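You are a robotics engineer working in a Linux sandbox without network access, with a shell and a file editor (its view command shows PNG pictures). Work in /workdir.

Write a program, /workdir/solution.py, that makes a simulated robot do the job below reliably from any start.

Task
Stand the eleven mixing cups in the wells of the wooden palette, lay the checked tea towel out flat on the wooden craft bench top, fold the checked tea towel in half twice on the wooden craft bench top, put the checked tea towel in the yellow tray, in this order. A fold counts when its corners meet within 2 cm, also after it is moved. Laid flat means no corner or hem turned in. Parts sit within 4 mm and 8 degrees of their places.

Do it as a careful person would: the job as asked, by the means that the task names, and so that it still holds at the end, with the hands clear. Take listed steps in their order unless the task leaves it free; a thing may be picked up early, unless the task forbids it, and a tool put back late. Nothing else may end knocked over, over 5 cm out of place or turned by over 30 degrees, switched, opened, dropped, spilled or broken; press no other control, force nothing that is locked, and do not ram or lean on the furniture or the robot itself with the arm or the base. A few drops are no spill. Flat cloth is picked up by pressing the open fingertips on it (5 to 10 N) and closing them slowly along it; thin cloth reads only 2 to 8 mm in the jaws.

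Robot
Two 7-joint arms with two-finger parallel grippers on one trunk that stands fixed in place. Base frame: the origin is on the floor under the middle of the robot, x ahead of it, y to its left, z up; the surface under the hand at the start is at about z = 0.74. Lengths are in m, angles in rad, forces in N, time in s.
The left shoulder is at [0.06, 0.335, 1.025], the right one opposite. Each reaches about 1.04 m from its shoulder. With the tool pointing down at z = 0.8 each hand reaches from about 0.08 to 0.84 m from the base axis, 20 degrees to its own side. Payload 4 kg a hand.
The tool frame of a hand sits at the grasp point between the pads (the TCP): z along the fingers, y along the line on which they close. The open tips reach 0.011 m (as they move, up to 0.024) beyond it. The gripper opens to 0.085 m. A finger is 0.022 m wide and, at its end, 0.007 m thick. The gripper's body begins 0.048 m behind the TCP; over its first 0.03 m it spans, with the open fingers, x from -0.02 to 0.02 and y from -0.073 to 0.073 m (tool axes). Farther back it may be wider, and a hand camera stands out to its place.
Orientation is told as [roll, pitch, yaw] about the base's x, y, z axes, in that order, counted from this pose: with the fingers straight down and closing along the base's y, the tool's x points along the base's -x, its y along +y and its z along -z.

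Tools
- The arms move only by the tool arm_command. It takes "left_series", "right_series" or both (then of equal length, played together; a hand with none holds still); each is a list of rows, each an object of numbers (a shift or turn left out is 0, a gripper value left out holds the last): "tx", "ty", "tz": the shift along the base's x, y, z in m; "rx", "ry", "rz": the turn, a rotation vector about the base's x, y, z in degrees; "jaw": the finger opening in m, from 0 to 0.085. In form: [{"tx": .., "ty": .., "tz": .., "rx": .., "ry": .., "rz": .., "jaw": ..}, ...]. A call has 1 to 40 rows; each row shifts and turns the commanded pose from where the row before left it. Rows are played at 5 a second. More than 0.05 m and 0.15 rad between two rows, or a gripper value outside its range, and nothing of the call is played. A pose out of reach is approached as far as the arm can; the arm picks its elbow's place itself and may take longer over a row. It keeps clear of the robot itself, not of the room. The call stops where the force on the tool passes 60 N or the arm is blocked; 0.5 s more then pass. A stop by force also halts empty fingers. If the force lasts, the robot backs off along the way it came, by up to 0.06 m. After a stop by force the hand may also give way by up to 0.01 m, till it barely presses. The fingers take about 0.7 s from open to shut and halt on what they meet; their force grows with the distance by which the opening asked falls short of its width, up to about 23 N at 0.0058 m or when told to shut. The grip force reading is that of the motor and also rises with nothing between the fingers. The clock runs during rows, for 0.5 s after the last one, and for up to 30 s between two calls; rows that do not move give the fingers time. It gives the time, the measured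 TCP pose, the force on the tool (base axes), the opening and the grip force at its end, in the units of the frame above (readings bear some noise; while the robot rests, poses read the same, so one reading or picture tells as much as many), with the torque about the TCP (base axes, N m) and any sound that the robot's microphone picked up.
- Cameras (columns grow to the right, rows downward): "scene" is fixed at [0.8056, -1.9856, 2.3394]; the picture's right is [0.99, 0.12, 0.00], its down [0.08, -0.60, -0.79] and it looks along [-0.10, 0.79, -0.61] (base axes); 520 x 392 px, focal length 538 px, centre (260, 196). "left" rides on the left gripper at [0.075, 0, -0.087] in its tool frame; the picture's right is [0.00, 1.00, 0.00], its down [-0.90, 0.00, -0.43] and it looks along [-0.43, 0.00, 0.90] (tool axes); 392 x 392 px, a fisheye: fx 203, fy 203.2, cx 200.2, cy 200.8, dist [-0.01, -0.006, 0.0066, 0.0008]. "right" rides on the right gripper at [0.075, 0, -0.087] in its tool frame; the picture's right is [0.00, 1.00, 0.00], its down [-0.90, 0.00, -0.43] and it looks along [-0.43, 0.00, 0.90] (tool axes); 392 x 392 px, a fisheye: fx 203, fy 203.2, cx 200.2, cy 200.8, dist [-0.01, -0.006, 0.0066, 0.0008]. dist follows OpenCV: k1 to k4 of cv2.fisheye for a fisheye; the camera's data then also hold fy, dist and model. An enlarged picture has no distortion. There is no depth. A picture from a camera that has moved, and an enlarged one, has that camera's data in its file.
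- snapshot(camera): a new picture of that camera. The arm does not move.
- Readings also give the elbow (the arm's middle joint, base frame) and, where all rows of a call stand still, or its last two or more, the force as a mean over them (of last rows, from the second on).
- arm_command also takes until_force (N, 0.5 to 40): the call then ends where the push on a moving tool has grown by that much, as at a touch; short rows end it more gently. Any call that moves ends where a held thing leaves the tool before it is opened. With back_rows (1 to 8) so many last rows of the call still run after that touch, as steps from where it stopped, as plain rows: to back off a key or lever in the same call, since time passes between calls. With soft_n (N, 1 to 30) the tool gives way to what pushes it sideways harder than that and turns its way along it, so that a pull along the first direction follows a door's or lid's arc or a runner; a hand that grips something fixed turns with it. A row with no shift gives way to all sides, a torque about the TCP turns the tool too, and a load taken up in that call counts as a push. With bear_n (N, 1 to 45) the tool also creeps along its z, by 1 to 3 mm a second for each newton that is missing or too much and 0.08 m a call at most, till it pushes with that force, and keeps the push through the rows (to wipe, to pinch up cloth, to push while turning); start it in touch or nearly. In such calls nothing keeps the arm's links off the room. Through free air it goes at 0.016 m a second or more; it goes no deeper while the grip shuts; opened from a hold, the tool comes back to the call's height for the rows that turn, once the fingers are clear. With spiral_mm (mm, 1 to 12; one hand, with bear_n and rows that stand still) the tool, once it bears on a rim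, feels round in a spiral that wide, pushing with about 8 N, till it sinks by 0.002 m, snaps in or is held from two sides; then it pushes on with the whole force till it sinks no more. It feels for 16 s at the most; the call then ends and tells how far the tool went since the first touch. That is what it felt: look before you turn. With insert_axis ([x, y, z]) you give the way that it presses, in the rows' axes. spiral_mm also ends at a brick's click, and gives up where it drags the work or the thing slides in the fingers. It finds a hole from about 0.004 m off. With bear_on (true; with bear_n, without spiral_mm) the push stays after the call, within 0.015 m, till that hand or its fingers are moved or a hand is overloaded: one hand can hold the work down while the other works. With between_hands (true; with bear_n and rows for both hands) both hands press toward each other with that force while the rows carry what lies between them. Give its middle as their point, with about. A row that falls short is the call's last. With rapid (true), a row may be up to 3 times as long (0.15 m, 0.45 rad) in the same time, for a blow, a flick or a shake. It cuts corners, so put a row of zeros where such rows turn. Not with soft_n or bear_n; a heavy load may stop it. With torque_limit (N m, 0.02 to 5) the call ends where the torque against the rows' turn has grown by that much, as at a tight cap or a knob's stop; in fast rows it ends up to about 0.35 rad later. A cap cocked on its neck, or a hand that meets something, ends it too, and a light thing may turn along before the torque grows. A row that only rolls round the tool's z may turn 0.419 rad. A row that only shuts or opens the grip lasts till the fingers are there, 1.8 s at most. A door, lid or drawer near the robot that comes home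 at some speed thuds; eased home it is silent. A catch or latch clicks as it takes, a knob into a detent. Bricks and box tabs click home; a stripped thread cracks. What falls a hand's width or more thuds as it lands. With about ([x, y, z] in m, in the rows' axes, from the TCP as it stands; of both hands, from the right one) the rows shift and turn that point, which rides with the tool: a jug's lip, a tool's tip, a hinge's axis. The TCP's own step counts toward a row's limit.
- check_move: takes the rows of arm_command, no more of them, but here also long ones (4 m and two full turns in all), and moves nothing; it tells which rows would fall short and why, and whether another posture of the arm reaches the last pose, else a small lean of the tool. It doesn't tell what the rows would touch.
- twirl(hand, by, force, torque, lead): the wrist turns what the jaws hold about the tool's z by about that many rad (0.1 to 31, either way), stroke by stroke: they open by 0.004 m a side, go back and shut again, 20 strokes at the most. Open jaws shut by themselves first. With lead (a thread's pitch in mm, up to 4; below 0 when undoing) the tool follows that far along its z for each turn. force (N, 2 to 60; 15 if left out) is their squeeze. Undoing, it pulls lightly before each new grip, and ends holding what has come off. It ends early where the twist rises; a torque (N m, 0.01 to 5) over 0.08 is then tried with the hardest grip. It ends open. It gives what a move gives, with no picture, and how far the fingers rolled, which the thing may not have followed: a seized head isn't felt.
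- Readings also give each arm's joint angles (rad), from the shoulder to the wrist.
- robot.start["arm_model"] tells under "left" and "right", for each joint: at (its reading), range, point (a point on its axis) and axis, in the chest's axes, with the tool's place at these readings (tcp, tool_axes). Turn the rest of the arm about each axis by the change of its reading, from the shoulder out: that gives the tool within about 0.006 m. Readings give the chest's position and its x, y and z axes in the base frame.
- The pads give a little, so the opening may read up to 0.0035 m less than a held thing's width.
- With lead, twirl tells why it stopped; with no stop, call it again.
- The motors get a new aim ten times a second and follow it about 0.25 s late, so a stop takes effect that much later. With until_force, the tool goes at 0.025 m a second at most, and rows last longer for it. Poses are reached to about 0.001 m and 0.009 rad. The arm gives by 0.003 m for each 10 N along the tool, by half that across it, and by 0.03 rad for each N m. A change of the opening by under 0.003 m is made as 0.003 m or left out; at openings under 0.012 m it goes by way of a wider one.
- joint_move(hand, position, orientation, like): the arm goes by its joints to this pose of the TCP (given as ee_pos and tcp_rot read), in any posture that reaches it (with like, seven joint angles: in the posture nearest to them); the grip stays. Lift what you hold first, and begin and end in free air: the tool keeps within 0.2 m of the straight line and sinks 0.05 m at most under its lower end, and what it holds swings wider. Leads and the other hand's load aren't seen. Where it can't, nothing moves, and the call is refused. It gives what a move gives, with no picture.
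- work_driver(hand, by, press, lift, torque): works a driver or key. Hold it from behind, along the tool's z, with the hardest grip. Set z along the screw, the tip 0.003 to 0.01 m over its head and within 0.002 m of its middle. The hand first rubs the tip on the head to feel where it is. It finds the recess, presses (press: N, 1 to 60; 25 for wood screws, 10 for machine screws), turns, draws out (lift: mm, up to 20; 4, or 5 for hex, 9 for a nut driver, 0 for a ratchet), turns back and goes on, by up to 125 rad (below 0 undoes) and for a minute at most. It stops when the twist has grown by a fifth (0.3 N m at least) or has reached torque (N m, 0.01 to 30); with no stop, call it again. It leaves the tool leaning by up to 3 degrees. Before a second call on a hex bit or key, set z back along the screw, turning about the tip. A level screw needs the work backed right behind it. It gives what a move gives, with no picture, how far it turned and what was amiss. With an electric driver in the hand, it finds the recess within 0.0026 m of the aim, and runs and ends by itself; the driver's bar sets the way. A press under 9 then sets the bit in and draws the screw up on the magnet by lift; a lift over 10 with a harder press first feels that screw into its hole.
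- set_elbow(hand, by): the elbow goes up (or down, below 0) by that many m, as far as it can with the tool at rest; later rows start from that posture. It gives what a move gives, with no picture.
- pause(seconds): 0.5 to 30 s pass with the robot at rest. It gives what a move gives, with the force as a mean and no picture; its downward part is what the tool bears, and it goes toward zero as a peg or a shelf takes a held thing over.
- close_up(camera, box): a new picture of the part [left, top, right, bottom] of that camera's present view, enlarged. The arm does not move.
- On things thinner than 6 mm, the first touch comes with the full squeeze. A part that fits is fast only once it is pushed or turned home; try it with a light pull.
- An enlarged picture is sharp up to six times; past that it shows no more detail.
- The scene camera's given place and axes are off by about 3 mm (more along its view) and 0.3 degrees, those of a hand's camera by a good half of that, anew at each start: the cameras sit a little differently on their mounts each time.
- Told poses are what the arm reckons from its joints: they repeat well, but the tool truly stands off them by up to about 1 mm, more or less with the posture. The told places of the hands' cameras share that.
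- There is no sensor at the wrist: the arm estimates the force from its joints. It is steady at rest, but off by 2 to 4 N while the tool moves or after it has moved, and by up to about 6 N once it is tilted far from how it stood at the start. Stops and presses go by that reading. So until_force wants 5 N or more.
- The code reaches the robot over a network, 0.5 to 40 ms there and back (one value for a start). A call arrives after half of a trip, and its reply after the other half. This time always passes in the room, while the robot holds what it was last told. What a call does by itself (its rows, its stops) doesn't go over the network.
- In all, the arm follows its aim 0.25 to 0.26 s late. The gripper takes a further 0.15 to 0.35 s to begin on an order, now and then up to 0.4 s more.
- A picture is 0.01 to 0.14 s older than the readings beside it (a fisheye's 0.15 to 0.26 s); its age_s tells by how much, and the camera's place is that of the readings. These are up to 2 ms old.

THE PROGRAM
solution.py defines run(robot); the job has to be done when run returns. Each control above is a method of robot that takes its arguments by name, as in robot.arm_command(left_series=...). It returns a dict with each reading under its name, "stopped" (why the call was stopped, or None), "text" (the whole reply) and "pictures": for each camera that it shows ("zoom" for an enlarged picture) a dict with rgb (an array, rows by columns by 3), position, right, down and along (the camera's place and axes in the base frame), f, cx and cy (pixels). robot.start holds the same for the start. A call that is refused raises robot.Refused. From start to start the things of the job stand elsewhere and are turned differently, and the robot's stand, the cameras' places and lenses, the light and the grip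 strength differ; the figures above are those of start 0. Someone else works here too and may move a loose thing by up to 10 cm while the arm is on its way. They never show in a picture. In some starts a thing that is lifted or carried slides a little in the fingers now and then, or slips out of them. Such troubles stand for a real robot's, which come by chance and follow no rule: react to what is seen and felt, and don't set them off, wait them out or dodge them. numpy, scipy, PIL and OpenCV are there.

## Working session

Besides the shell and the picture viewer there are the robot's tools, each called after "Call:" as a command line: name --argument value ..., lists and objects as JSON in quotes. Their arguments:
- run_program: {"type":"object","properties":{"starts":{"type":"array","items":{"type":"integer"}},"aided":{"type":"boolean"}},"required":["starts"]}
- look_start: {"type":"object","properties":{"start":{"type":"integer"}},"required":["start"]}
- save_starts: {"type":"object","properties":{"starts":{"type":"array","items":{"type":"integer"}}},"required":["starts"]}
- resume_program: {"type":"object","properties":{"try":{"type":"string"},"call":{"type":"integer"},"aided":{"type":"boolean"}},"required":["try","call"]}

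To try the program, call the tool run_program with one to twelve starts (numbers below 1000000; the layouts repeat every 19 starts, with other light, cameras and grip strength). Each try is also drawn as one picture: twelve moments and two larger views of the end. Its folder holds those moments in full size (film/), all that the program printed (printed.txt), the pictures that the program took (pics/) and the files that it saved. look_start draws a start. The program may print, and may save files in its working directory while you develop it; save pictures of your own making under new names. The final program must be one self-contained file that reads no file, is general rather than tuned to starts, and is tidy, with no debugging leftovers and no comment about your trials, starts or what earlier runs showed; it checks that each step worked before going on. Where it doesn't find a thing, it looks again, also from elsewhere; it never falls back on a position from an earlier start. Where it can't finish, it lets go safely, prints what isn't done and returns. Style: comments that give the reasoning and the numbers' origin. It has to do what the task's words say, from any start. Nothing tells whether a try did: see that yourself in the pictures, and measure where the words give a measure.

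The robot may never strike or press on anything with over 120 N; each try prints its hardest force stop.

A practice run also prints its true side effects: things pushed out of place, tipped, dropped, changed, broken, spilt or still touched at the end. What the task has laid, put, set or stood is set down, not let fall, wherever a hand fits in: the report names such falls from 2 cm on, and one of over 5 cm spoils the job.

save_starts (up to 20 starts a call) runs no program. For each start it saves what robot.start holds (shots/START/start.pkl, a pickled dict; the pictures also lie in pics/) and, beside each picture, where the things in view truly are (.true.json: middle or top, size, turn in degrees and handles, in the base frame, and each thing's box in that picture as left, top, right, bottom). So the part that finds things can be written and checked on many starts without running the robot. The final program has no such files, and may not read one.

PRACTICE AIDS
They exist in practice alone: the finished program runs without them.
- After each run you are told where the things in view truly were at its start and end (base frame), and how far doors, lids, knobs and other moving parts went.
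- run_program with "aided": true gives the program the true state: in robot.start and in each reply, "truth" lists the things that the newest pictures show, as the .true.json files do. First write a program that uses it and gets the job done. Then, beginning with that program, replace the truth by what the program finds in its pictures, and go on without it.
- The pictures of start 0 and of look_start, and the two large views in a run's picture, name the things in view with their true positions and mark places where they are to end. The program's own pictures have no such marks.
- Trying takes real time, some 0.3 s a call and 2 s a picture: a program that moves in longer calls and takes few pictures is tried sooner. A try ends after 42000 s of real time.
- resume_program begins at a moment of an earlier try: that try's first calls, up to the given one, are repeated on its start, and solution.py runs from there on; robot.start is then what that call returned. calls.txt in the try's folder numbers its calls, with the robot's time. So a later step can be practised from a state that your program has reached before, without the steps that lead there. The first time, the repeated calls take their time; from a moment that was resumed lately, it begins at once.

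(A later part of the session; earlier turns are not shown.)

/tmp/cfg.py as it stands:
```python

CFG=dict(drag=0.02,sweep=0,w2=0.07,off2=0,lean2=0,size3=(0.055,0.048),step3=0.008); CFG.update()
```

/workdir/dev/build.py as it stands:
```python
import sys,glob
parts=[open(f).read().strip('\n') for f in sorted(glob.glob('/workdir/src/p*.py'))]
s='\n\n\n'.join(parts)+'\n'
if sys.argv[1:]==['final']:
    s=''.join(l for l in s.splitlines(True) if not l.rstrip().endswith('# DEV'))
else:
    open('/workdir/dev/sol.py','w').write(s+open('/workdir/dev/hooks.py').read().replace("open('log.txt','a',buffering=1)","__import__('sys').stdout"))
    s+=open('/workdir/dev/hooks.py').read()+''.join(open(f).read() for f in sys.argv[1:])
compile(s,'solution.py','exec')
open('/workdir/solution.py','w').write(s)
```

View /workdir/view/m.jpg

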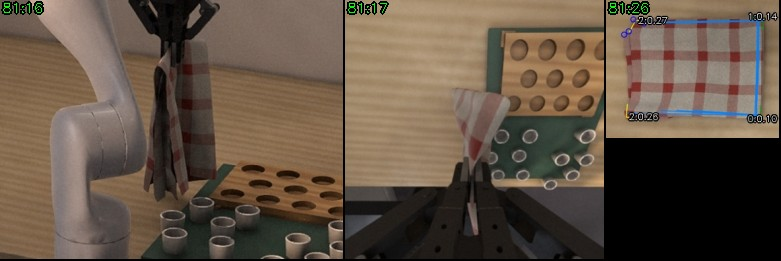

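```bash
cd /workdir && wc -l src/*.py dev/*.py && cat dev/cfg.sh dev/last.sh && cat dev/y4.py
```

```text
    67 src/p0_head.py
   210 src/p1_arms.py
   135 src/p2_views.py
   121 src/p3_bench.py
    82 src/p4_cups_seen.py
   147 src/p5_cups_job.py
   173 src/p6_towel_seen.py
   262 src/p7_towel_hands.py
   255 src/p8_towel_job.py
    13 dev/brief.py
    10 dev/build.py
     9 dev/ed.py
    24 dev/flow.py
    53 dev/hooks.py
    45 dev/kin.py
    68 dev/mock.py
    15 dev/mont.py
  1521 dev/sol.py
    11 dev/summ.py
    18 dev/t_corner.py
    10 dev/t_pat.py
    20 dev/vis.py
    21 dev/x1.py
    13 dev/x2.py
    18 dev/x3.py
     8 dev/x4.py
   171 dev/x_base.py
    14 dev/y1.py
    66 dev/y2.py
    31 dev/y3.py
    18 dev/y4.py
  3629 total
#!/bin/bash
# dev/cfg.sh dev/y4.py "k=v,..." : build with these settings
cd /workdir; echo "
CFG=dict(drag=0.02,sweep=0,w2=0.07,off2=0,lean2=0,size3=(0.055,0.048),step3=0.008); CFG.update($2)" > /tmp/cfg.py; python3 dev/build.py $1 /tmp/cfg.py
#!/bin/bash
cd /workdir; d=$(ls -d runs/* | tail -1); date +%T; grep -v -E "look|lifted|yellow" $d/log.txt | sed -E 's/array//g; s/0\./\./g; s/, / /g' | cut -c1-200; python3 dev/flow.py ${1:-0.66} $(ls $d/v*.jpg | tail -n +2)

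def dev_choice(k): return CFG[k]
def dev_gap(tag):
    C=np.array(true_thing('tea towel')['own_corners']); D=np.linalg.norm(C[:,None]-C,axis=-1)*1000
    log('RESULT',tag,np.sort(D[np.triu_indices(4,1)]).round()[[0,1] if tag==1 else [0,2,5]])
def run(robot):
    global _T0
    _T0=_time.time(); log(CFG)
    arms=Arms(robot); eyes=Eyes(arms)
    for h in HANDS: arms.resync(h,-90*SIDE[h])
    hands=ClothHands(eyes,Lane(0.30,-0.295,0.215)); tray=Rectangle(np.array([0.5,0.355]),13.,TRAY_SIZE)
    try:
        v=hands.look()
        fold_crosswise(hands,v); v=hands.look(); dev_gap(2)
        C=np.array(true_thing('tea towel')['own_corners'])
        if np.ptp(C,axis=0).max()<0.03:
            put_in_tray(hands,v,tray); v=hands.look('left',tray.centre,0.33); dev_gap(3)
    except (Trouble,OutOfTime) as e: log('END',repr(e))
```

```bash
cd /workdir && cat src/p0*.py src/p1*.py src/p2*.py
```

```text
"""Stand eleven mixing cups in a palette, then spread, fold and put away a tea towel.

Everything is found with the two hand cameras: the scene camera stands somewhere else at
each start and may see next to nothing. Their pictures are projected onto level planes of
known height, which gives metric top views without any depth.

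Lengths are in m, forces in N and angles in degrees, unless a comment says otherwise.
"""
import itertools
from dataclasses import dataclass, replace
from functools import cached_property

import cv2
import numpy as np
from scipy import ndimage
from scipy.optimize import least_squares, minimize
from scipy.spatial.transform import Rotation

HANDS = ("left", "right")
SIDE = {"left": 1, "right": -1}
OTHER = {"left": "right", "right": "left"}
UP = np.array([0.0, 0.0, 1.0])
BENCH_Z = 0.74  # from the robot's data sheet


class Trouble(Exception):
    """A step did not go as planned; the caller may look again and retry."""


class Slipped(Trouble):
    """What a hand held has left its fingers."""


def unit(vector):
    vector = np.asarray(vector, float)
    return vector / max(np.linalg.norm(vector), 1e-12)


def direction(angle):
    """The level unit vector at this angle from the base's x."""
    return np.array([np.cos(np.radians(angle)), np.sin(np.radians(angle))])


def bearing(vector):
    return float(np.degrees(np.arctan2(vector[1], vector[0])))


def wrap(angle, about=0.0, period=360.0):
    """The equivalent of an angle that lies nearest to `about`."""
    return about + (angle - about + period / 2) % period - period / 2


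def cross(a, b):
    return a[0] * b[1] - a[1] * b[0]


def at_height(xy, z):
    xy = np.asarray(xy, float)[..., :2]
    return np.concatenate([xy, np.full(xy.shape[:-1] + (1,), z)], axis=-1)


def climb(score, start, steps):
    """The parameters near `start` at which a score is highest; `steps` are the first strides."""
    simplex = np.vstack([np.zeros(len(steps)), np.eye(len(steps))])
    best = minimize(lambda x: -score(start + x * steps), simplex[0], method="Nelder-Mead",
                    options={"initial_simplex": simplex, "xatol": 0.03, "fatol": 1.0})
    return start + best.x * steps
# ----------------------------------------------------------------------------------------
# Arms
#
# A pose is [x, y, z, heading, lean about x, lean about y] of the TCP. With no lean the
# fingers point down, the camera sits towards the heading and the jaws close across it.
# The heading is never wrapped, so a path cannot wind the wrist the wrong way round.
# ----------------------------------------------------------------------------------------

SHOULDER = {hand: np.array([0.06, 0.335 * SIDE[hand], 1.025]) for hand in HANDS}
UPPER_ARM, FOREARM, WRIST_TO_TCP = 0.421, 0.314, 0.310  # between the arm model's joints
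WRIST_SPANS = 0.265, 0.722  # shoulder to wrist; the elbow's range allows 0.244 to 0.735
FINGER_WIDTH, FINGER_THICKNESS, JAW_MAX = 0.022, 0.007, 0.085
CAMERA_IN_TOOL = np.array([0.075, 0.0, -0.087])
ROW_KEYS = ("tx", "ty", "tz", "rx", "ry", "rz")
ROW_SHIFT, ROW_TURN, CALL_ROWS = 0.04, 8.3, 40  # inside arm_command's limits


def tip_length(opening):
    """How far the fingertips reach beyond the TCP: they swing on an arc, fitted to the
    data sheet's 0.024 m when shut and 0.011 m when open."""
    return 0.024 - 0.055 + np.sqrt(0.055 ** 2 - (opening / 2 - 0.007) ** 2)


def tool_axes(pose):
    lean = Rotation.from_rotvec([pose[4], pose[5], 0.0], degrees=True)
    turn = Rotation.from_euler("z", pose[3], degrees=True)
    return (lean * turn).as_matrix() @ np.diag([1.0, -1.0, -1.0])


def tool_pose(point, heading, lean=0.0, towards=None, offset=(0.0, 0.0, 0.0)):
    """The pose that puts `offset` (tool frame) at `point`, with the fingers swung by `lean`
    from straight down towards a bearing (by default the heading)."""
    x, y = lean * direction(heading if towards is None else towards)
    pose = np.array([0.0, 0.0, 0.0, heading, y, -x])
    pose[:3] = np.asarray(point, float) - tool_axes(pose) @ np.asarray(offset, float)
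    return pose


def shifted(pose, x=0.0, y=0.0, z=0.0):
    return pose + np.array([x, y, z, 0.0, 0.0, 0.0])


def azimuth(hand, point):
    """The heading at which the last joint is in the middle of its range."""
    return bearing(np.asarray(point)[:2] - SHOULDER[hand][:2])


def wrist_offset(hand, pose):
    return pose[:3] - WRIST_TO_TCP * tool_axes(pose)[:, 2] - SHOULDER[hand]


def elbow_offset(wrist):
    """Where the elbow is when it points upward; both as seen from the shoulder."""
    span, along = np.linalg.norm(wrist), unit(wrist)
    cosine = min((UPPER_ARM ** 2 + span ** 2 - FOREARM ** 2) / (2 * UPPER_ARM * span), 1.0)
    return UPPER_ARM * (cosine * along + np.sqrt(1 - cosine ** 2) * unit(UP - along[2] * along))


def in_reach(hand, pose):
    """Whether the arm, elbow up, holds this pose with its joints short of their ends."""
    wrist = wrist_offset(hand, pose)
    bend = np.arccos(np.clip(unit(wrist - elbow_offset(wrist)) @ tool_axes(pose)[:, 2], -1, 1))
    return WRIST_SPANS[0] < np.linalg.norm(wrist) < WRIST_SPANS[1] and bend < 1.9  # of 2.04 rad


def clearance(poses):
    """The gap between the two arms, whose own guard lets the cameras touch. Each arm is a
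    chain of balls of 0.045 m radius; the one for the camera reaches 0.095 m from the axis."""
    balls = []
    for hand, pose in poses.items():
        wrist = wrist_offset(hand, pose)
        palm, camera = pose[:3] + [[0.0, 0.0, -0.05], [0.05, 0.0, -0.1]] @ tool_axes(pose).T
        joints = [palm, SHOULDER[hand] + wrist, SHOULDER[hand] + elbow_offset(wrist), SHOULDER[hand]]
        balls.append(np.vstack([camera, *(np.linspace(a, b, 12) for a, b in zip(joints, joints[1:]))]))
    return np.linalg.norm(balls[0][:, None] - balls[1], axis=-1).min() - 2 * 0.045


def drawn_in(hand, pose):
    """The nearest pose that the elbow's range allows: the straight way between two poses in
    reach may leave it."""
    wrist = wrist_offset(hand, pose)
    return shifted(pose, *(unit(wrist) * np.clip(np.linalg.norm(wrist), *WRIST_SPANS) - wrist))


def reaching_pose(hand, point, heading, offset):
    """A pose in free air, leaning away from the shoulder no more than the reach demands."""
    for lean in sorted(range(-40, 65, 5), key=abs):
        pose = tool_pose(point, heading, lean, azimuth(hand, point), offset)
        if in_reach(hand, pose):
            return pose
    raise Trouble(f"the {hand} hand cannot reach {np.round(point, 2)}")


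class Arms:
    """Absolute moves on top of arm_command's relative rows."""

    def __init__(self, robot):
        self.robot = robot
        self.readings = robot.start
        self.aim = {}      # the commanded pose, which the robot does not tell
        self.samples = {}  # how many readings that estimate rests on
        if "t" not in self.readings: self.readings = robot.pause(seconds=0.5)  # DEV
        for hand in HANDS:
            self.resync(hand, 0.0)

    def call(self, control, **arguments):
        try:
            reply = getattr(self.robot, control)(**arguments)
        except self.robot.Refused as refusal:
            raise Trouble(f"{control} was refused: {refusal}") from refusal
        if "t" in reply:
            self.readings = reply
        dev_call(control, arguments, reply)  # DEV
        return reply

    def opening(self, hand):
        return self.readings[f"{hand}_gripper_width"]

    def force(self, hand):
        return np.array(self.readings[f"{hand}_wrist_force"])

    def pose(self, hand, near_heading=None):
        """The measured pose."""
        told = Rotation.from_euler("xyz", self.readings[f"{hand}_tcp_rot"])
        up = told.apply([0.0, 0.0, 1.0])
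        lean = unit([-up[1], up[0], 0.0]) * np.arccos(np.clip(up[2], -1.0, 1.0))
        heading = bearing((Rotation.from_rotvec(-lean) * told).apply([-1.0, 0.0, 0.0]))
        heading = wrap(heading, self.aim[hand][3] if near_heading is None else near_heading)
        return np.array([*self.readings[f"{hand}_ee_pos"], heading, *np.degrees(lean[:2])])

    def resync(self, hand, near_heading=None):
        self.aim[hand] = self.pose(hand, near_heading)
        self.samples[hand] = 0

    def rows(self, paths, shift, turn):
        """Rows through the hands' waypoints, in step, and the pose that each row aims at."""
        aims = {hand: [self.aim[hand]] for hand in paths}
        for waypoints in zip(*(np.atleast_2d(path) for path in paths.values())):
            legs = [goal - aims[hand][-1] for hand, goal in zip(paths, waypoints)]
            need = max(max(np.linalg.norm(leg[:3]) / shift,
                           (abs(leg[3]) + np.linalg.norm(leg[4:])) / turn) for leg in legs)
            for hand, goal in zip(paths, waypoints):
                poses = np.linspace(aims[hand][-1], goal, int(need) + 2)[1:]
                aims[hand].extend(drawn_in(hand, pose) for pose in poses)
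        rows = {hand: [] for hand in paths}
        for hand, poses in aims.items():
            for a, b in zip(poses, poses[1:]):
                swing = Rotation.from_matrix(tool_axes(b) @ tool_axes(a).T)
                values = [*(b - a)[:3], *swing.as_rotvec(degrees=True)]
                rows[hand].append(dict(zip(ROW_KEYS, map(float, values))))
        return rows, aims

    def can_move(self, paths):
        rows, _ = self.rows(paths, 0.3, 45.0)
        reply = self.call("check_move", **{f"{hand}_series": rows[hand] for hand in paths})
        return not any("would fall short" in key for key in reply)

    def move(self, paths, jaw=None, step=ROW_SHIFT, rapid=False, **options):
        """Take each hand through its waypoints. Returns False if until_force ended the
        move, and raises Trouble if anything else kept a hand from arriving."""
        if rapid:  # quick, yet the arms settle within the call
            rows, aims = self.rows(paths, 2.5 * step, 2.5 * ROW_TURN)
            options["rapid"] = True
        else:
            rows, aims = self.rows(paths, step, ROW_TURN)
        for hand in paths:
            width = jaw.get(hand) if isinstance(jaw, dict) else jaw
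            if width is not None:
                rows[hand][0]["jaw"] = float(width)
        for first in range(0, len(next(iter(rows.values()))), CALL_ROWS):
            part = {f"{hand}_series": rows[hand][first:first + CALL_ROWS] for hand in paths}
            reply = self.call("arm_command", **part, **options)
            why = reply["stopped"] or next((f"{key}: {reply[key]}" for key in reply
                                            if "out of reach" in key), None)
            if why:
                for hand in paths:
                    passed = np.array(aims[hand][first:first + CALL_ROWS + 1])[:, 3]
                    self.resync(hand, (passed.min() + passed.max()) / 2)
                if "as much as was asked" in why:
                    return False
                raise (Slipped if "left the tool" in why else Trouble)(why)
        for hand in paths:
            if "bear_n" in options:  # the tool has crept off the path
                self.samples[hand] = 0
            # Readings scatter by 1 mm about the commanded pose, so they are averaged.
            goal = aims[hand][-1]
            self.samples[hand] = min(self.samples[hand] + 1, 6)
            self.aim[hand] = goal + (self.pose(hand, goal[3]) - goal) / self.samples[hand]
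        return True

    def shift(self, hands, x=0.0, y=0.0, z=0.0, **options):
        return self.move({hand: shifted(self.aim[hand], x, y, z) for hand in hands}, **options)

    def set_jaws(self, hands, *widths, **options):
        """One standing row for each of the widths."""
        rows = [{"jaw": float(width)} for width in widths]
        reply = self.call("arm_command", **{f"{hand}_series": rows for hand in hands}, **options)
        if options or reply["stopped"]:
            for hand in hands:
                self.resync(hand)

    def wait(self, seconds):
        self.call("pause", seconds=seconds)

    def go_home(self, hand):
        """Into a known posture, elbow up and every rolling joint near the middle of its
        range: the arms may start with the wrist wound almost to either of its ends."""
        self.call("joint_move", hand=hand, position=[0.42, 0.335 * SIDE[hand], 1.08],
                  orientation=[0.0, 0.0, np.pi], like=[0.0, 0.2, 0.0, 1.6, 0.0, 1.3, 0.0])
        self.resync(hand, 0.0)
# ----------------------------------------------------------------------------------------
# Cameras and top views
# ----------------------------------------------------------------------------------------

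def camera_coordinates(picture, points):
    offset = np.asarray(points, float) - picture["position"]
    return offset @ picture["right"], offset @ picture["down"], offset @ picture["along"]


def project(picture, points):
    """Pixel (column, row) of points in the base frame."""
    x, y, z = camera_coordinates(picture, points)
    if picture.get("model") == "fisheye":
        radius = np.hypot(x, y) + 1e-12
        angle = np.arctan2(radius, z)
        scale = angle * np.polyval([*picture["dist"][::-1], 1.0], angle ** 2) / radius
    else:
        scale = 1.0 / np.maximum(z, 1e-6)
    return np.stack([picture["cx"] + picture["f"] * x * scale,
                     picture["cy"] + picture.get("fy", picture["f"]) * y * scale], axis=-1)


def colours(rgb, blur=0.8):
    """Redness log(R/G), yellowness log(G/B) and log brightness. Ratios are the same in sun
    and shade, and a camera's colour cast only adds a constant to them."""
    logs = np.log(cv2.GaussianBlur(rgb.astype(np.float32), (0, 0), blur) + 4.0)
    return logs[..., 0] - logs[..., 1], logs[..., 1] - logs[..., 2], logs.max(axis=-1)


def disc(radius):
    size = 2 * max(1, round(radius)) + 1
    return cv2.getStructuringElement(cv2.MORPH_ELLIPSE, (size, size))


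def opened(mask, radius):
    return cv2.morphologyEx(mask.astype(np.uint8), cv2.MORPH_OPEN, disc(radius)) > 0


def closed(mask, radius):
    return cv2.morphologyEx(mask.astype(np.uint8), cv2.MORPH_CLOSE, disc(radius)) > 0


def largest_part(mask, weight=None):
    """The connected part of a mask that is biggest, or that holds most of `weight`."""
    labels, count = ndimage.label(mask)
    sizes = ndimage.sum(mask if weight is None else weight, labels, range(1, count + 1))
    return labels == 1 + np.argmax(sizes) if count else mask


class TopView:
    """Hand camera pictures projected onto a level plane: rows run along x, columns along y.
    Where pictures overlap, the later one wins."""

    def __init__(self, pictures, low, high, z, cell):
        self.low, self.z, self.cell = np.asarray(low, float), z, cell
        self.eye = np.asarray(pictures[-1]["position"])
        axes = [np.arange(a, b, cell) for a, b in zip(low, high)]
        self.xy = np.stack(np.meshgrid(*axes, indexing="ij"), axis=-1)
        points = at_height(self.xy, z)
        self.rgb = np.zeros(points.shape, np.uint8)
        self.seen = np.zeros(points.shape[:2], bool)
        for picture in pictures:
            pixels = project(picture, points).astype(np.float32)
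            x, y, along = camera_coordinates(picture, points)
            # The hand's own fingers begin 7 degrees below the lens axis, and the fisheye's
            # image circle ends 59 degrees from it.
            good = (y < 0.12 * along) & (np.hypot(x, y) < 1.65 * along)
            good &= np.all((pixels >= 0) & (pixels <= picture["rgb"].shape[0] - 1), axis=-1)
            self.rgb[good] = cv2.remap(picture["rgb"], pixels, None, cv2.INTER_LINEAR)[good]
            self.seen |= good
        self.redness, self.yellowness, self.brightness = colours(self.rgb)

    def sample(self, layer, xy):
        """A layer's values at points of the plane."""
        index = np.moveaxis((np.asarray(xy) - self.low) / self.cell, -1, 0)
        return ndimage.map_coordinates(layer, index, output=float, order=1, mode="nearest")

    def outline(self, mask):
        """The longest outline in a mask, counter-clockwise, a point for each cell."""
        contours, _ = cv2.findContours(mask.astype(np.uint8), cv2.RETR_EXTERNAL,
                                       cv2.CHAIN_APPROX_NONE)
        return self.low + self.cell * max(contours, key=len)[:, 0, ::-1]

    def area(self, mask):
        return np.count_nonzero(mask) * self.cell ** 2


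class Eyes:
    """The hand cameras."""

    def __init__(self, arms):
        self.arms = arms
        self.mount_error = {hand: np.zeros(3) for hand in HANDS}  # in the tool frame
        self.last = {}  # each camera's last snapshot, and the pose that it was taken at
        for hand in HANDS:
            self.snapshot(hand)

    def corrected(self, hand, picture):
        error = tool_axes(self.arms.pose(hand)) @ self.mount_error[hand]
        return dict(picture, position=np.asarray(picture["position"]) - error)

    def snapshot(self, hand):
        picture = self.corrected(hand, self.arms.call("snapshot", camera=hand)["pictures"][hand])
        self.last[hand] = picture, self.arms.pose(hand)
        return picture

    def close_up(self, hand, low, high, z):
        """An enlarged picture of a level rectangle. The camera rides on the tool, so any
        earlier snapshot tells where in the present view that lies."""
        (picture, then), now = self.last[hand], self.arms.pose(hand)
        corners = at_height(list(itertools.product(*zip(low, high))), z)
        in_tool = (corners - now[:3]) @ tool_axes(now)
        pixels = project(picture, then[:3] + in_tool @ tool_axes(then).T)
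        size = picture["rgb"].shape[0]
        first = np.clip(pixels.min(axis=0), 0, size - 20)
        last = np.clip(pixels.max(axis=0), first + 20, size)
        reply = self.arms.call("close_up", camera=hand, box=[*first.tolist(), *last.tolist()])
        return self.corrected(hand, reply["pictures"]["zoom"])

    def tiles(self, hand, low, high, z, count=2):
        """Close-ups that cover a level rectangle in count x count parts."""
        size = np.subtract(high, low) / count
        return [self.close_up(hand, low + size * tile, low + size * tile + size, z)
                for tile in itertools.product(range(count), repeat=2)]


def viewing_pose(hand, xy, height, heading=0.0):
    """The pose with the camera this high above a point of the bench. With the fingers down
    it sees 31 degrees to either side along the heading, and far more across it."""
    return reaching_pose(hand, at_height(xy, BENCH_Z + height), heading, CAMERA_IN_TOOL)


def resting_pose(hand, heading=0.0):
    """Out of the other hand's way and sight."""
    return tool_pose([0.42, 0.42 * SIDE[hand], 1.03], heading)
```

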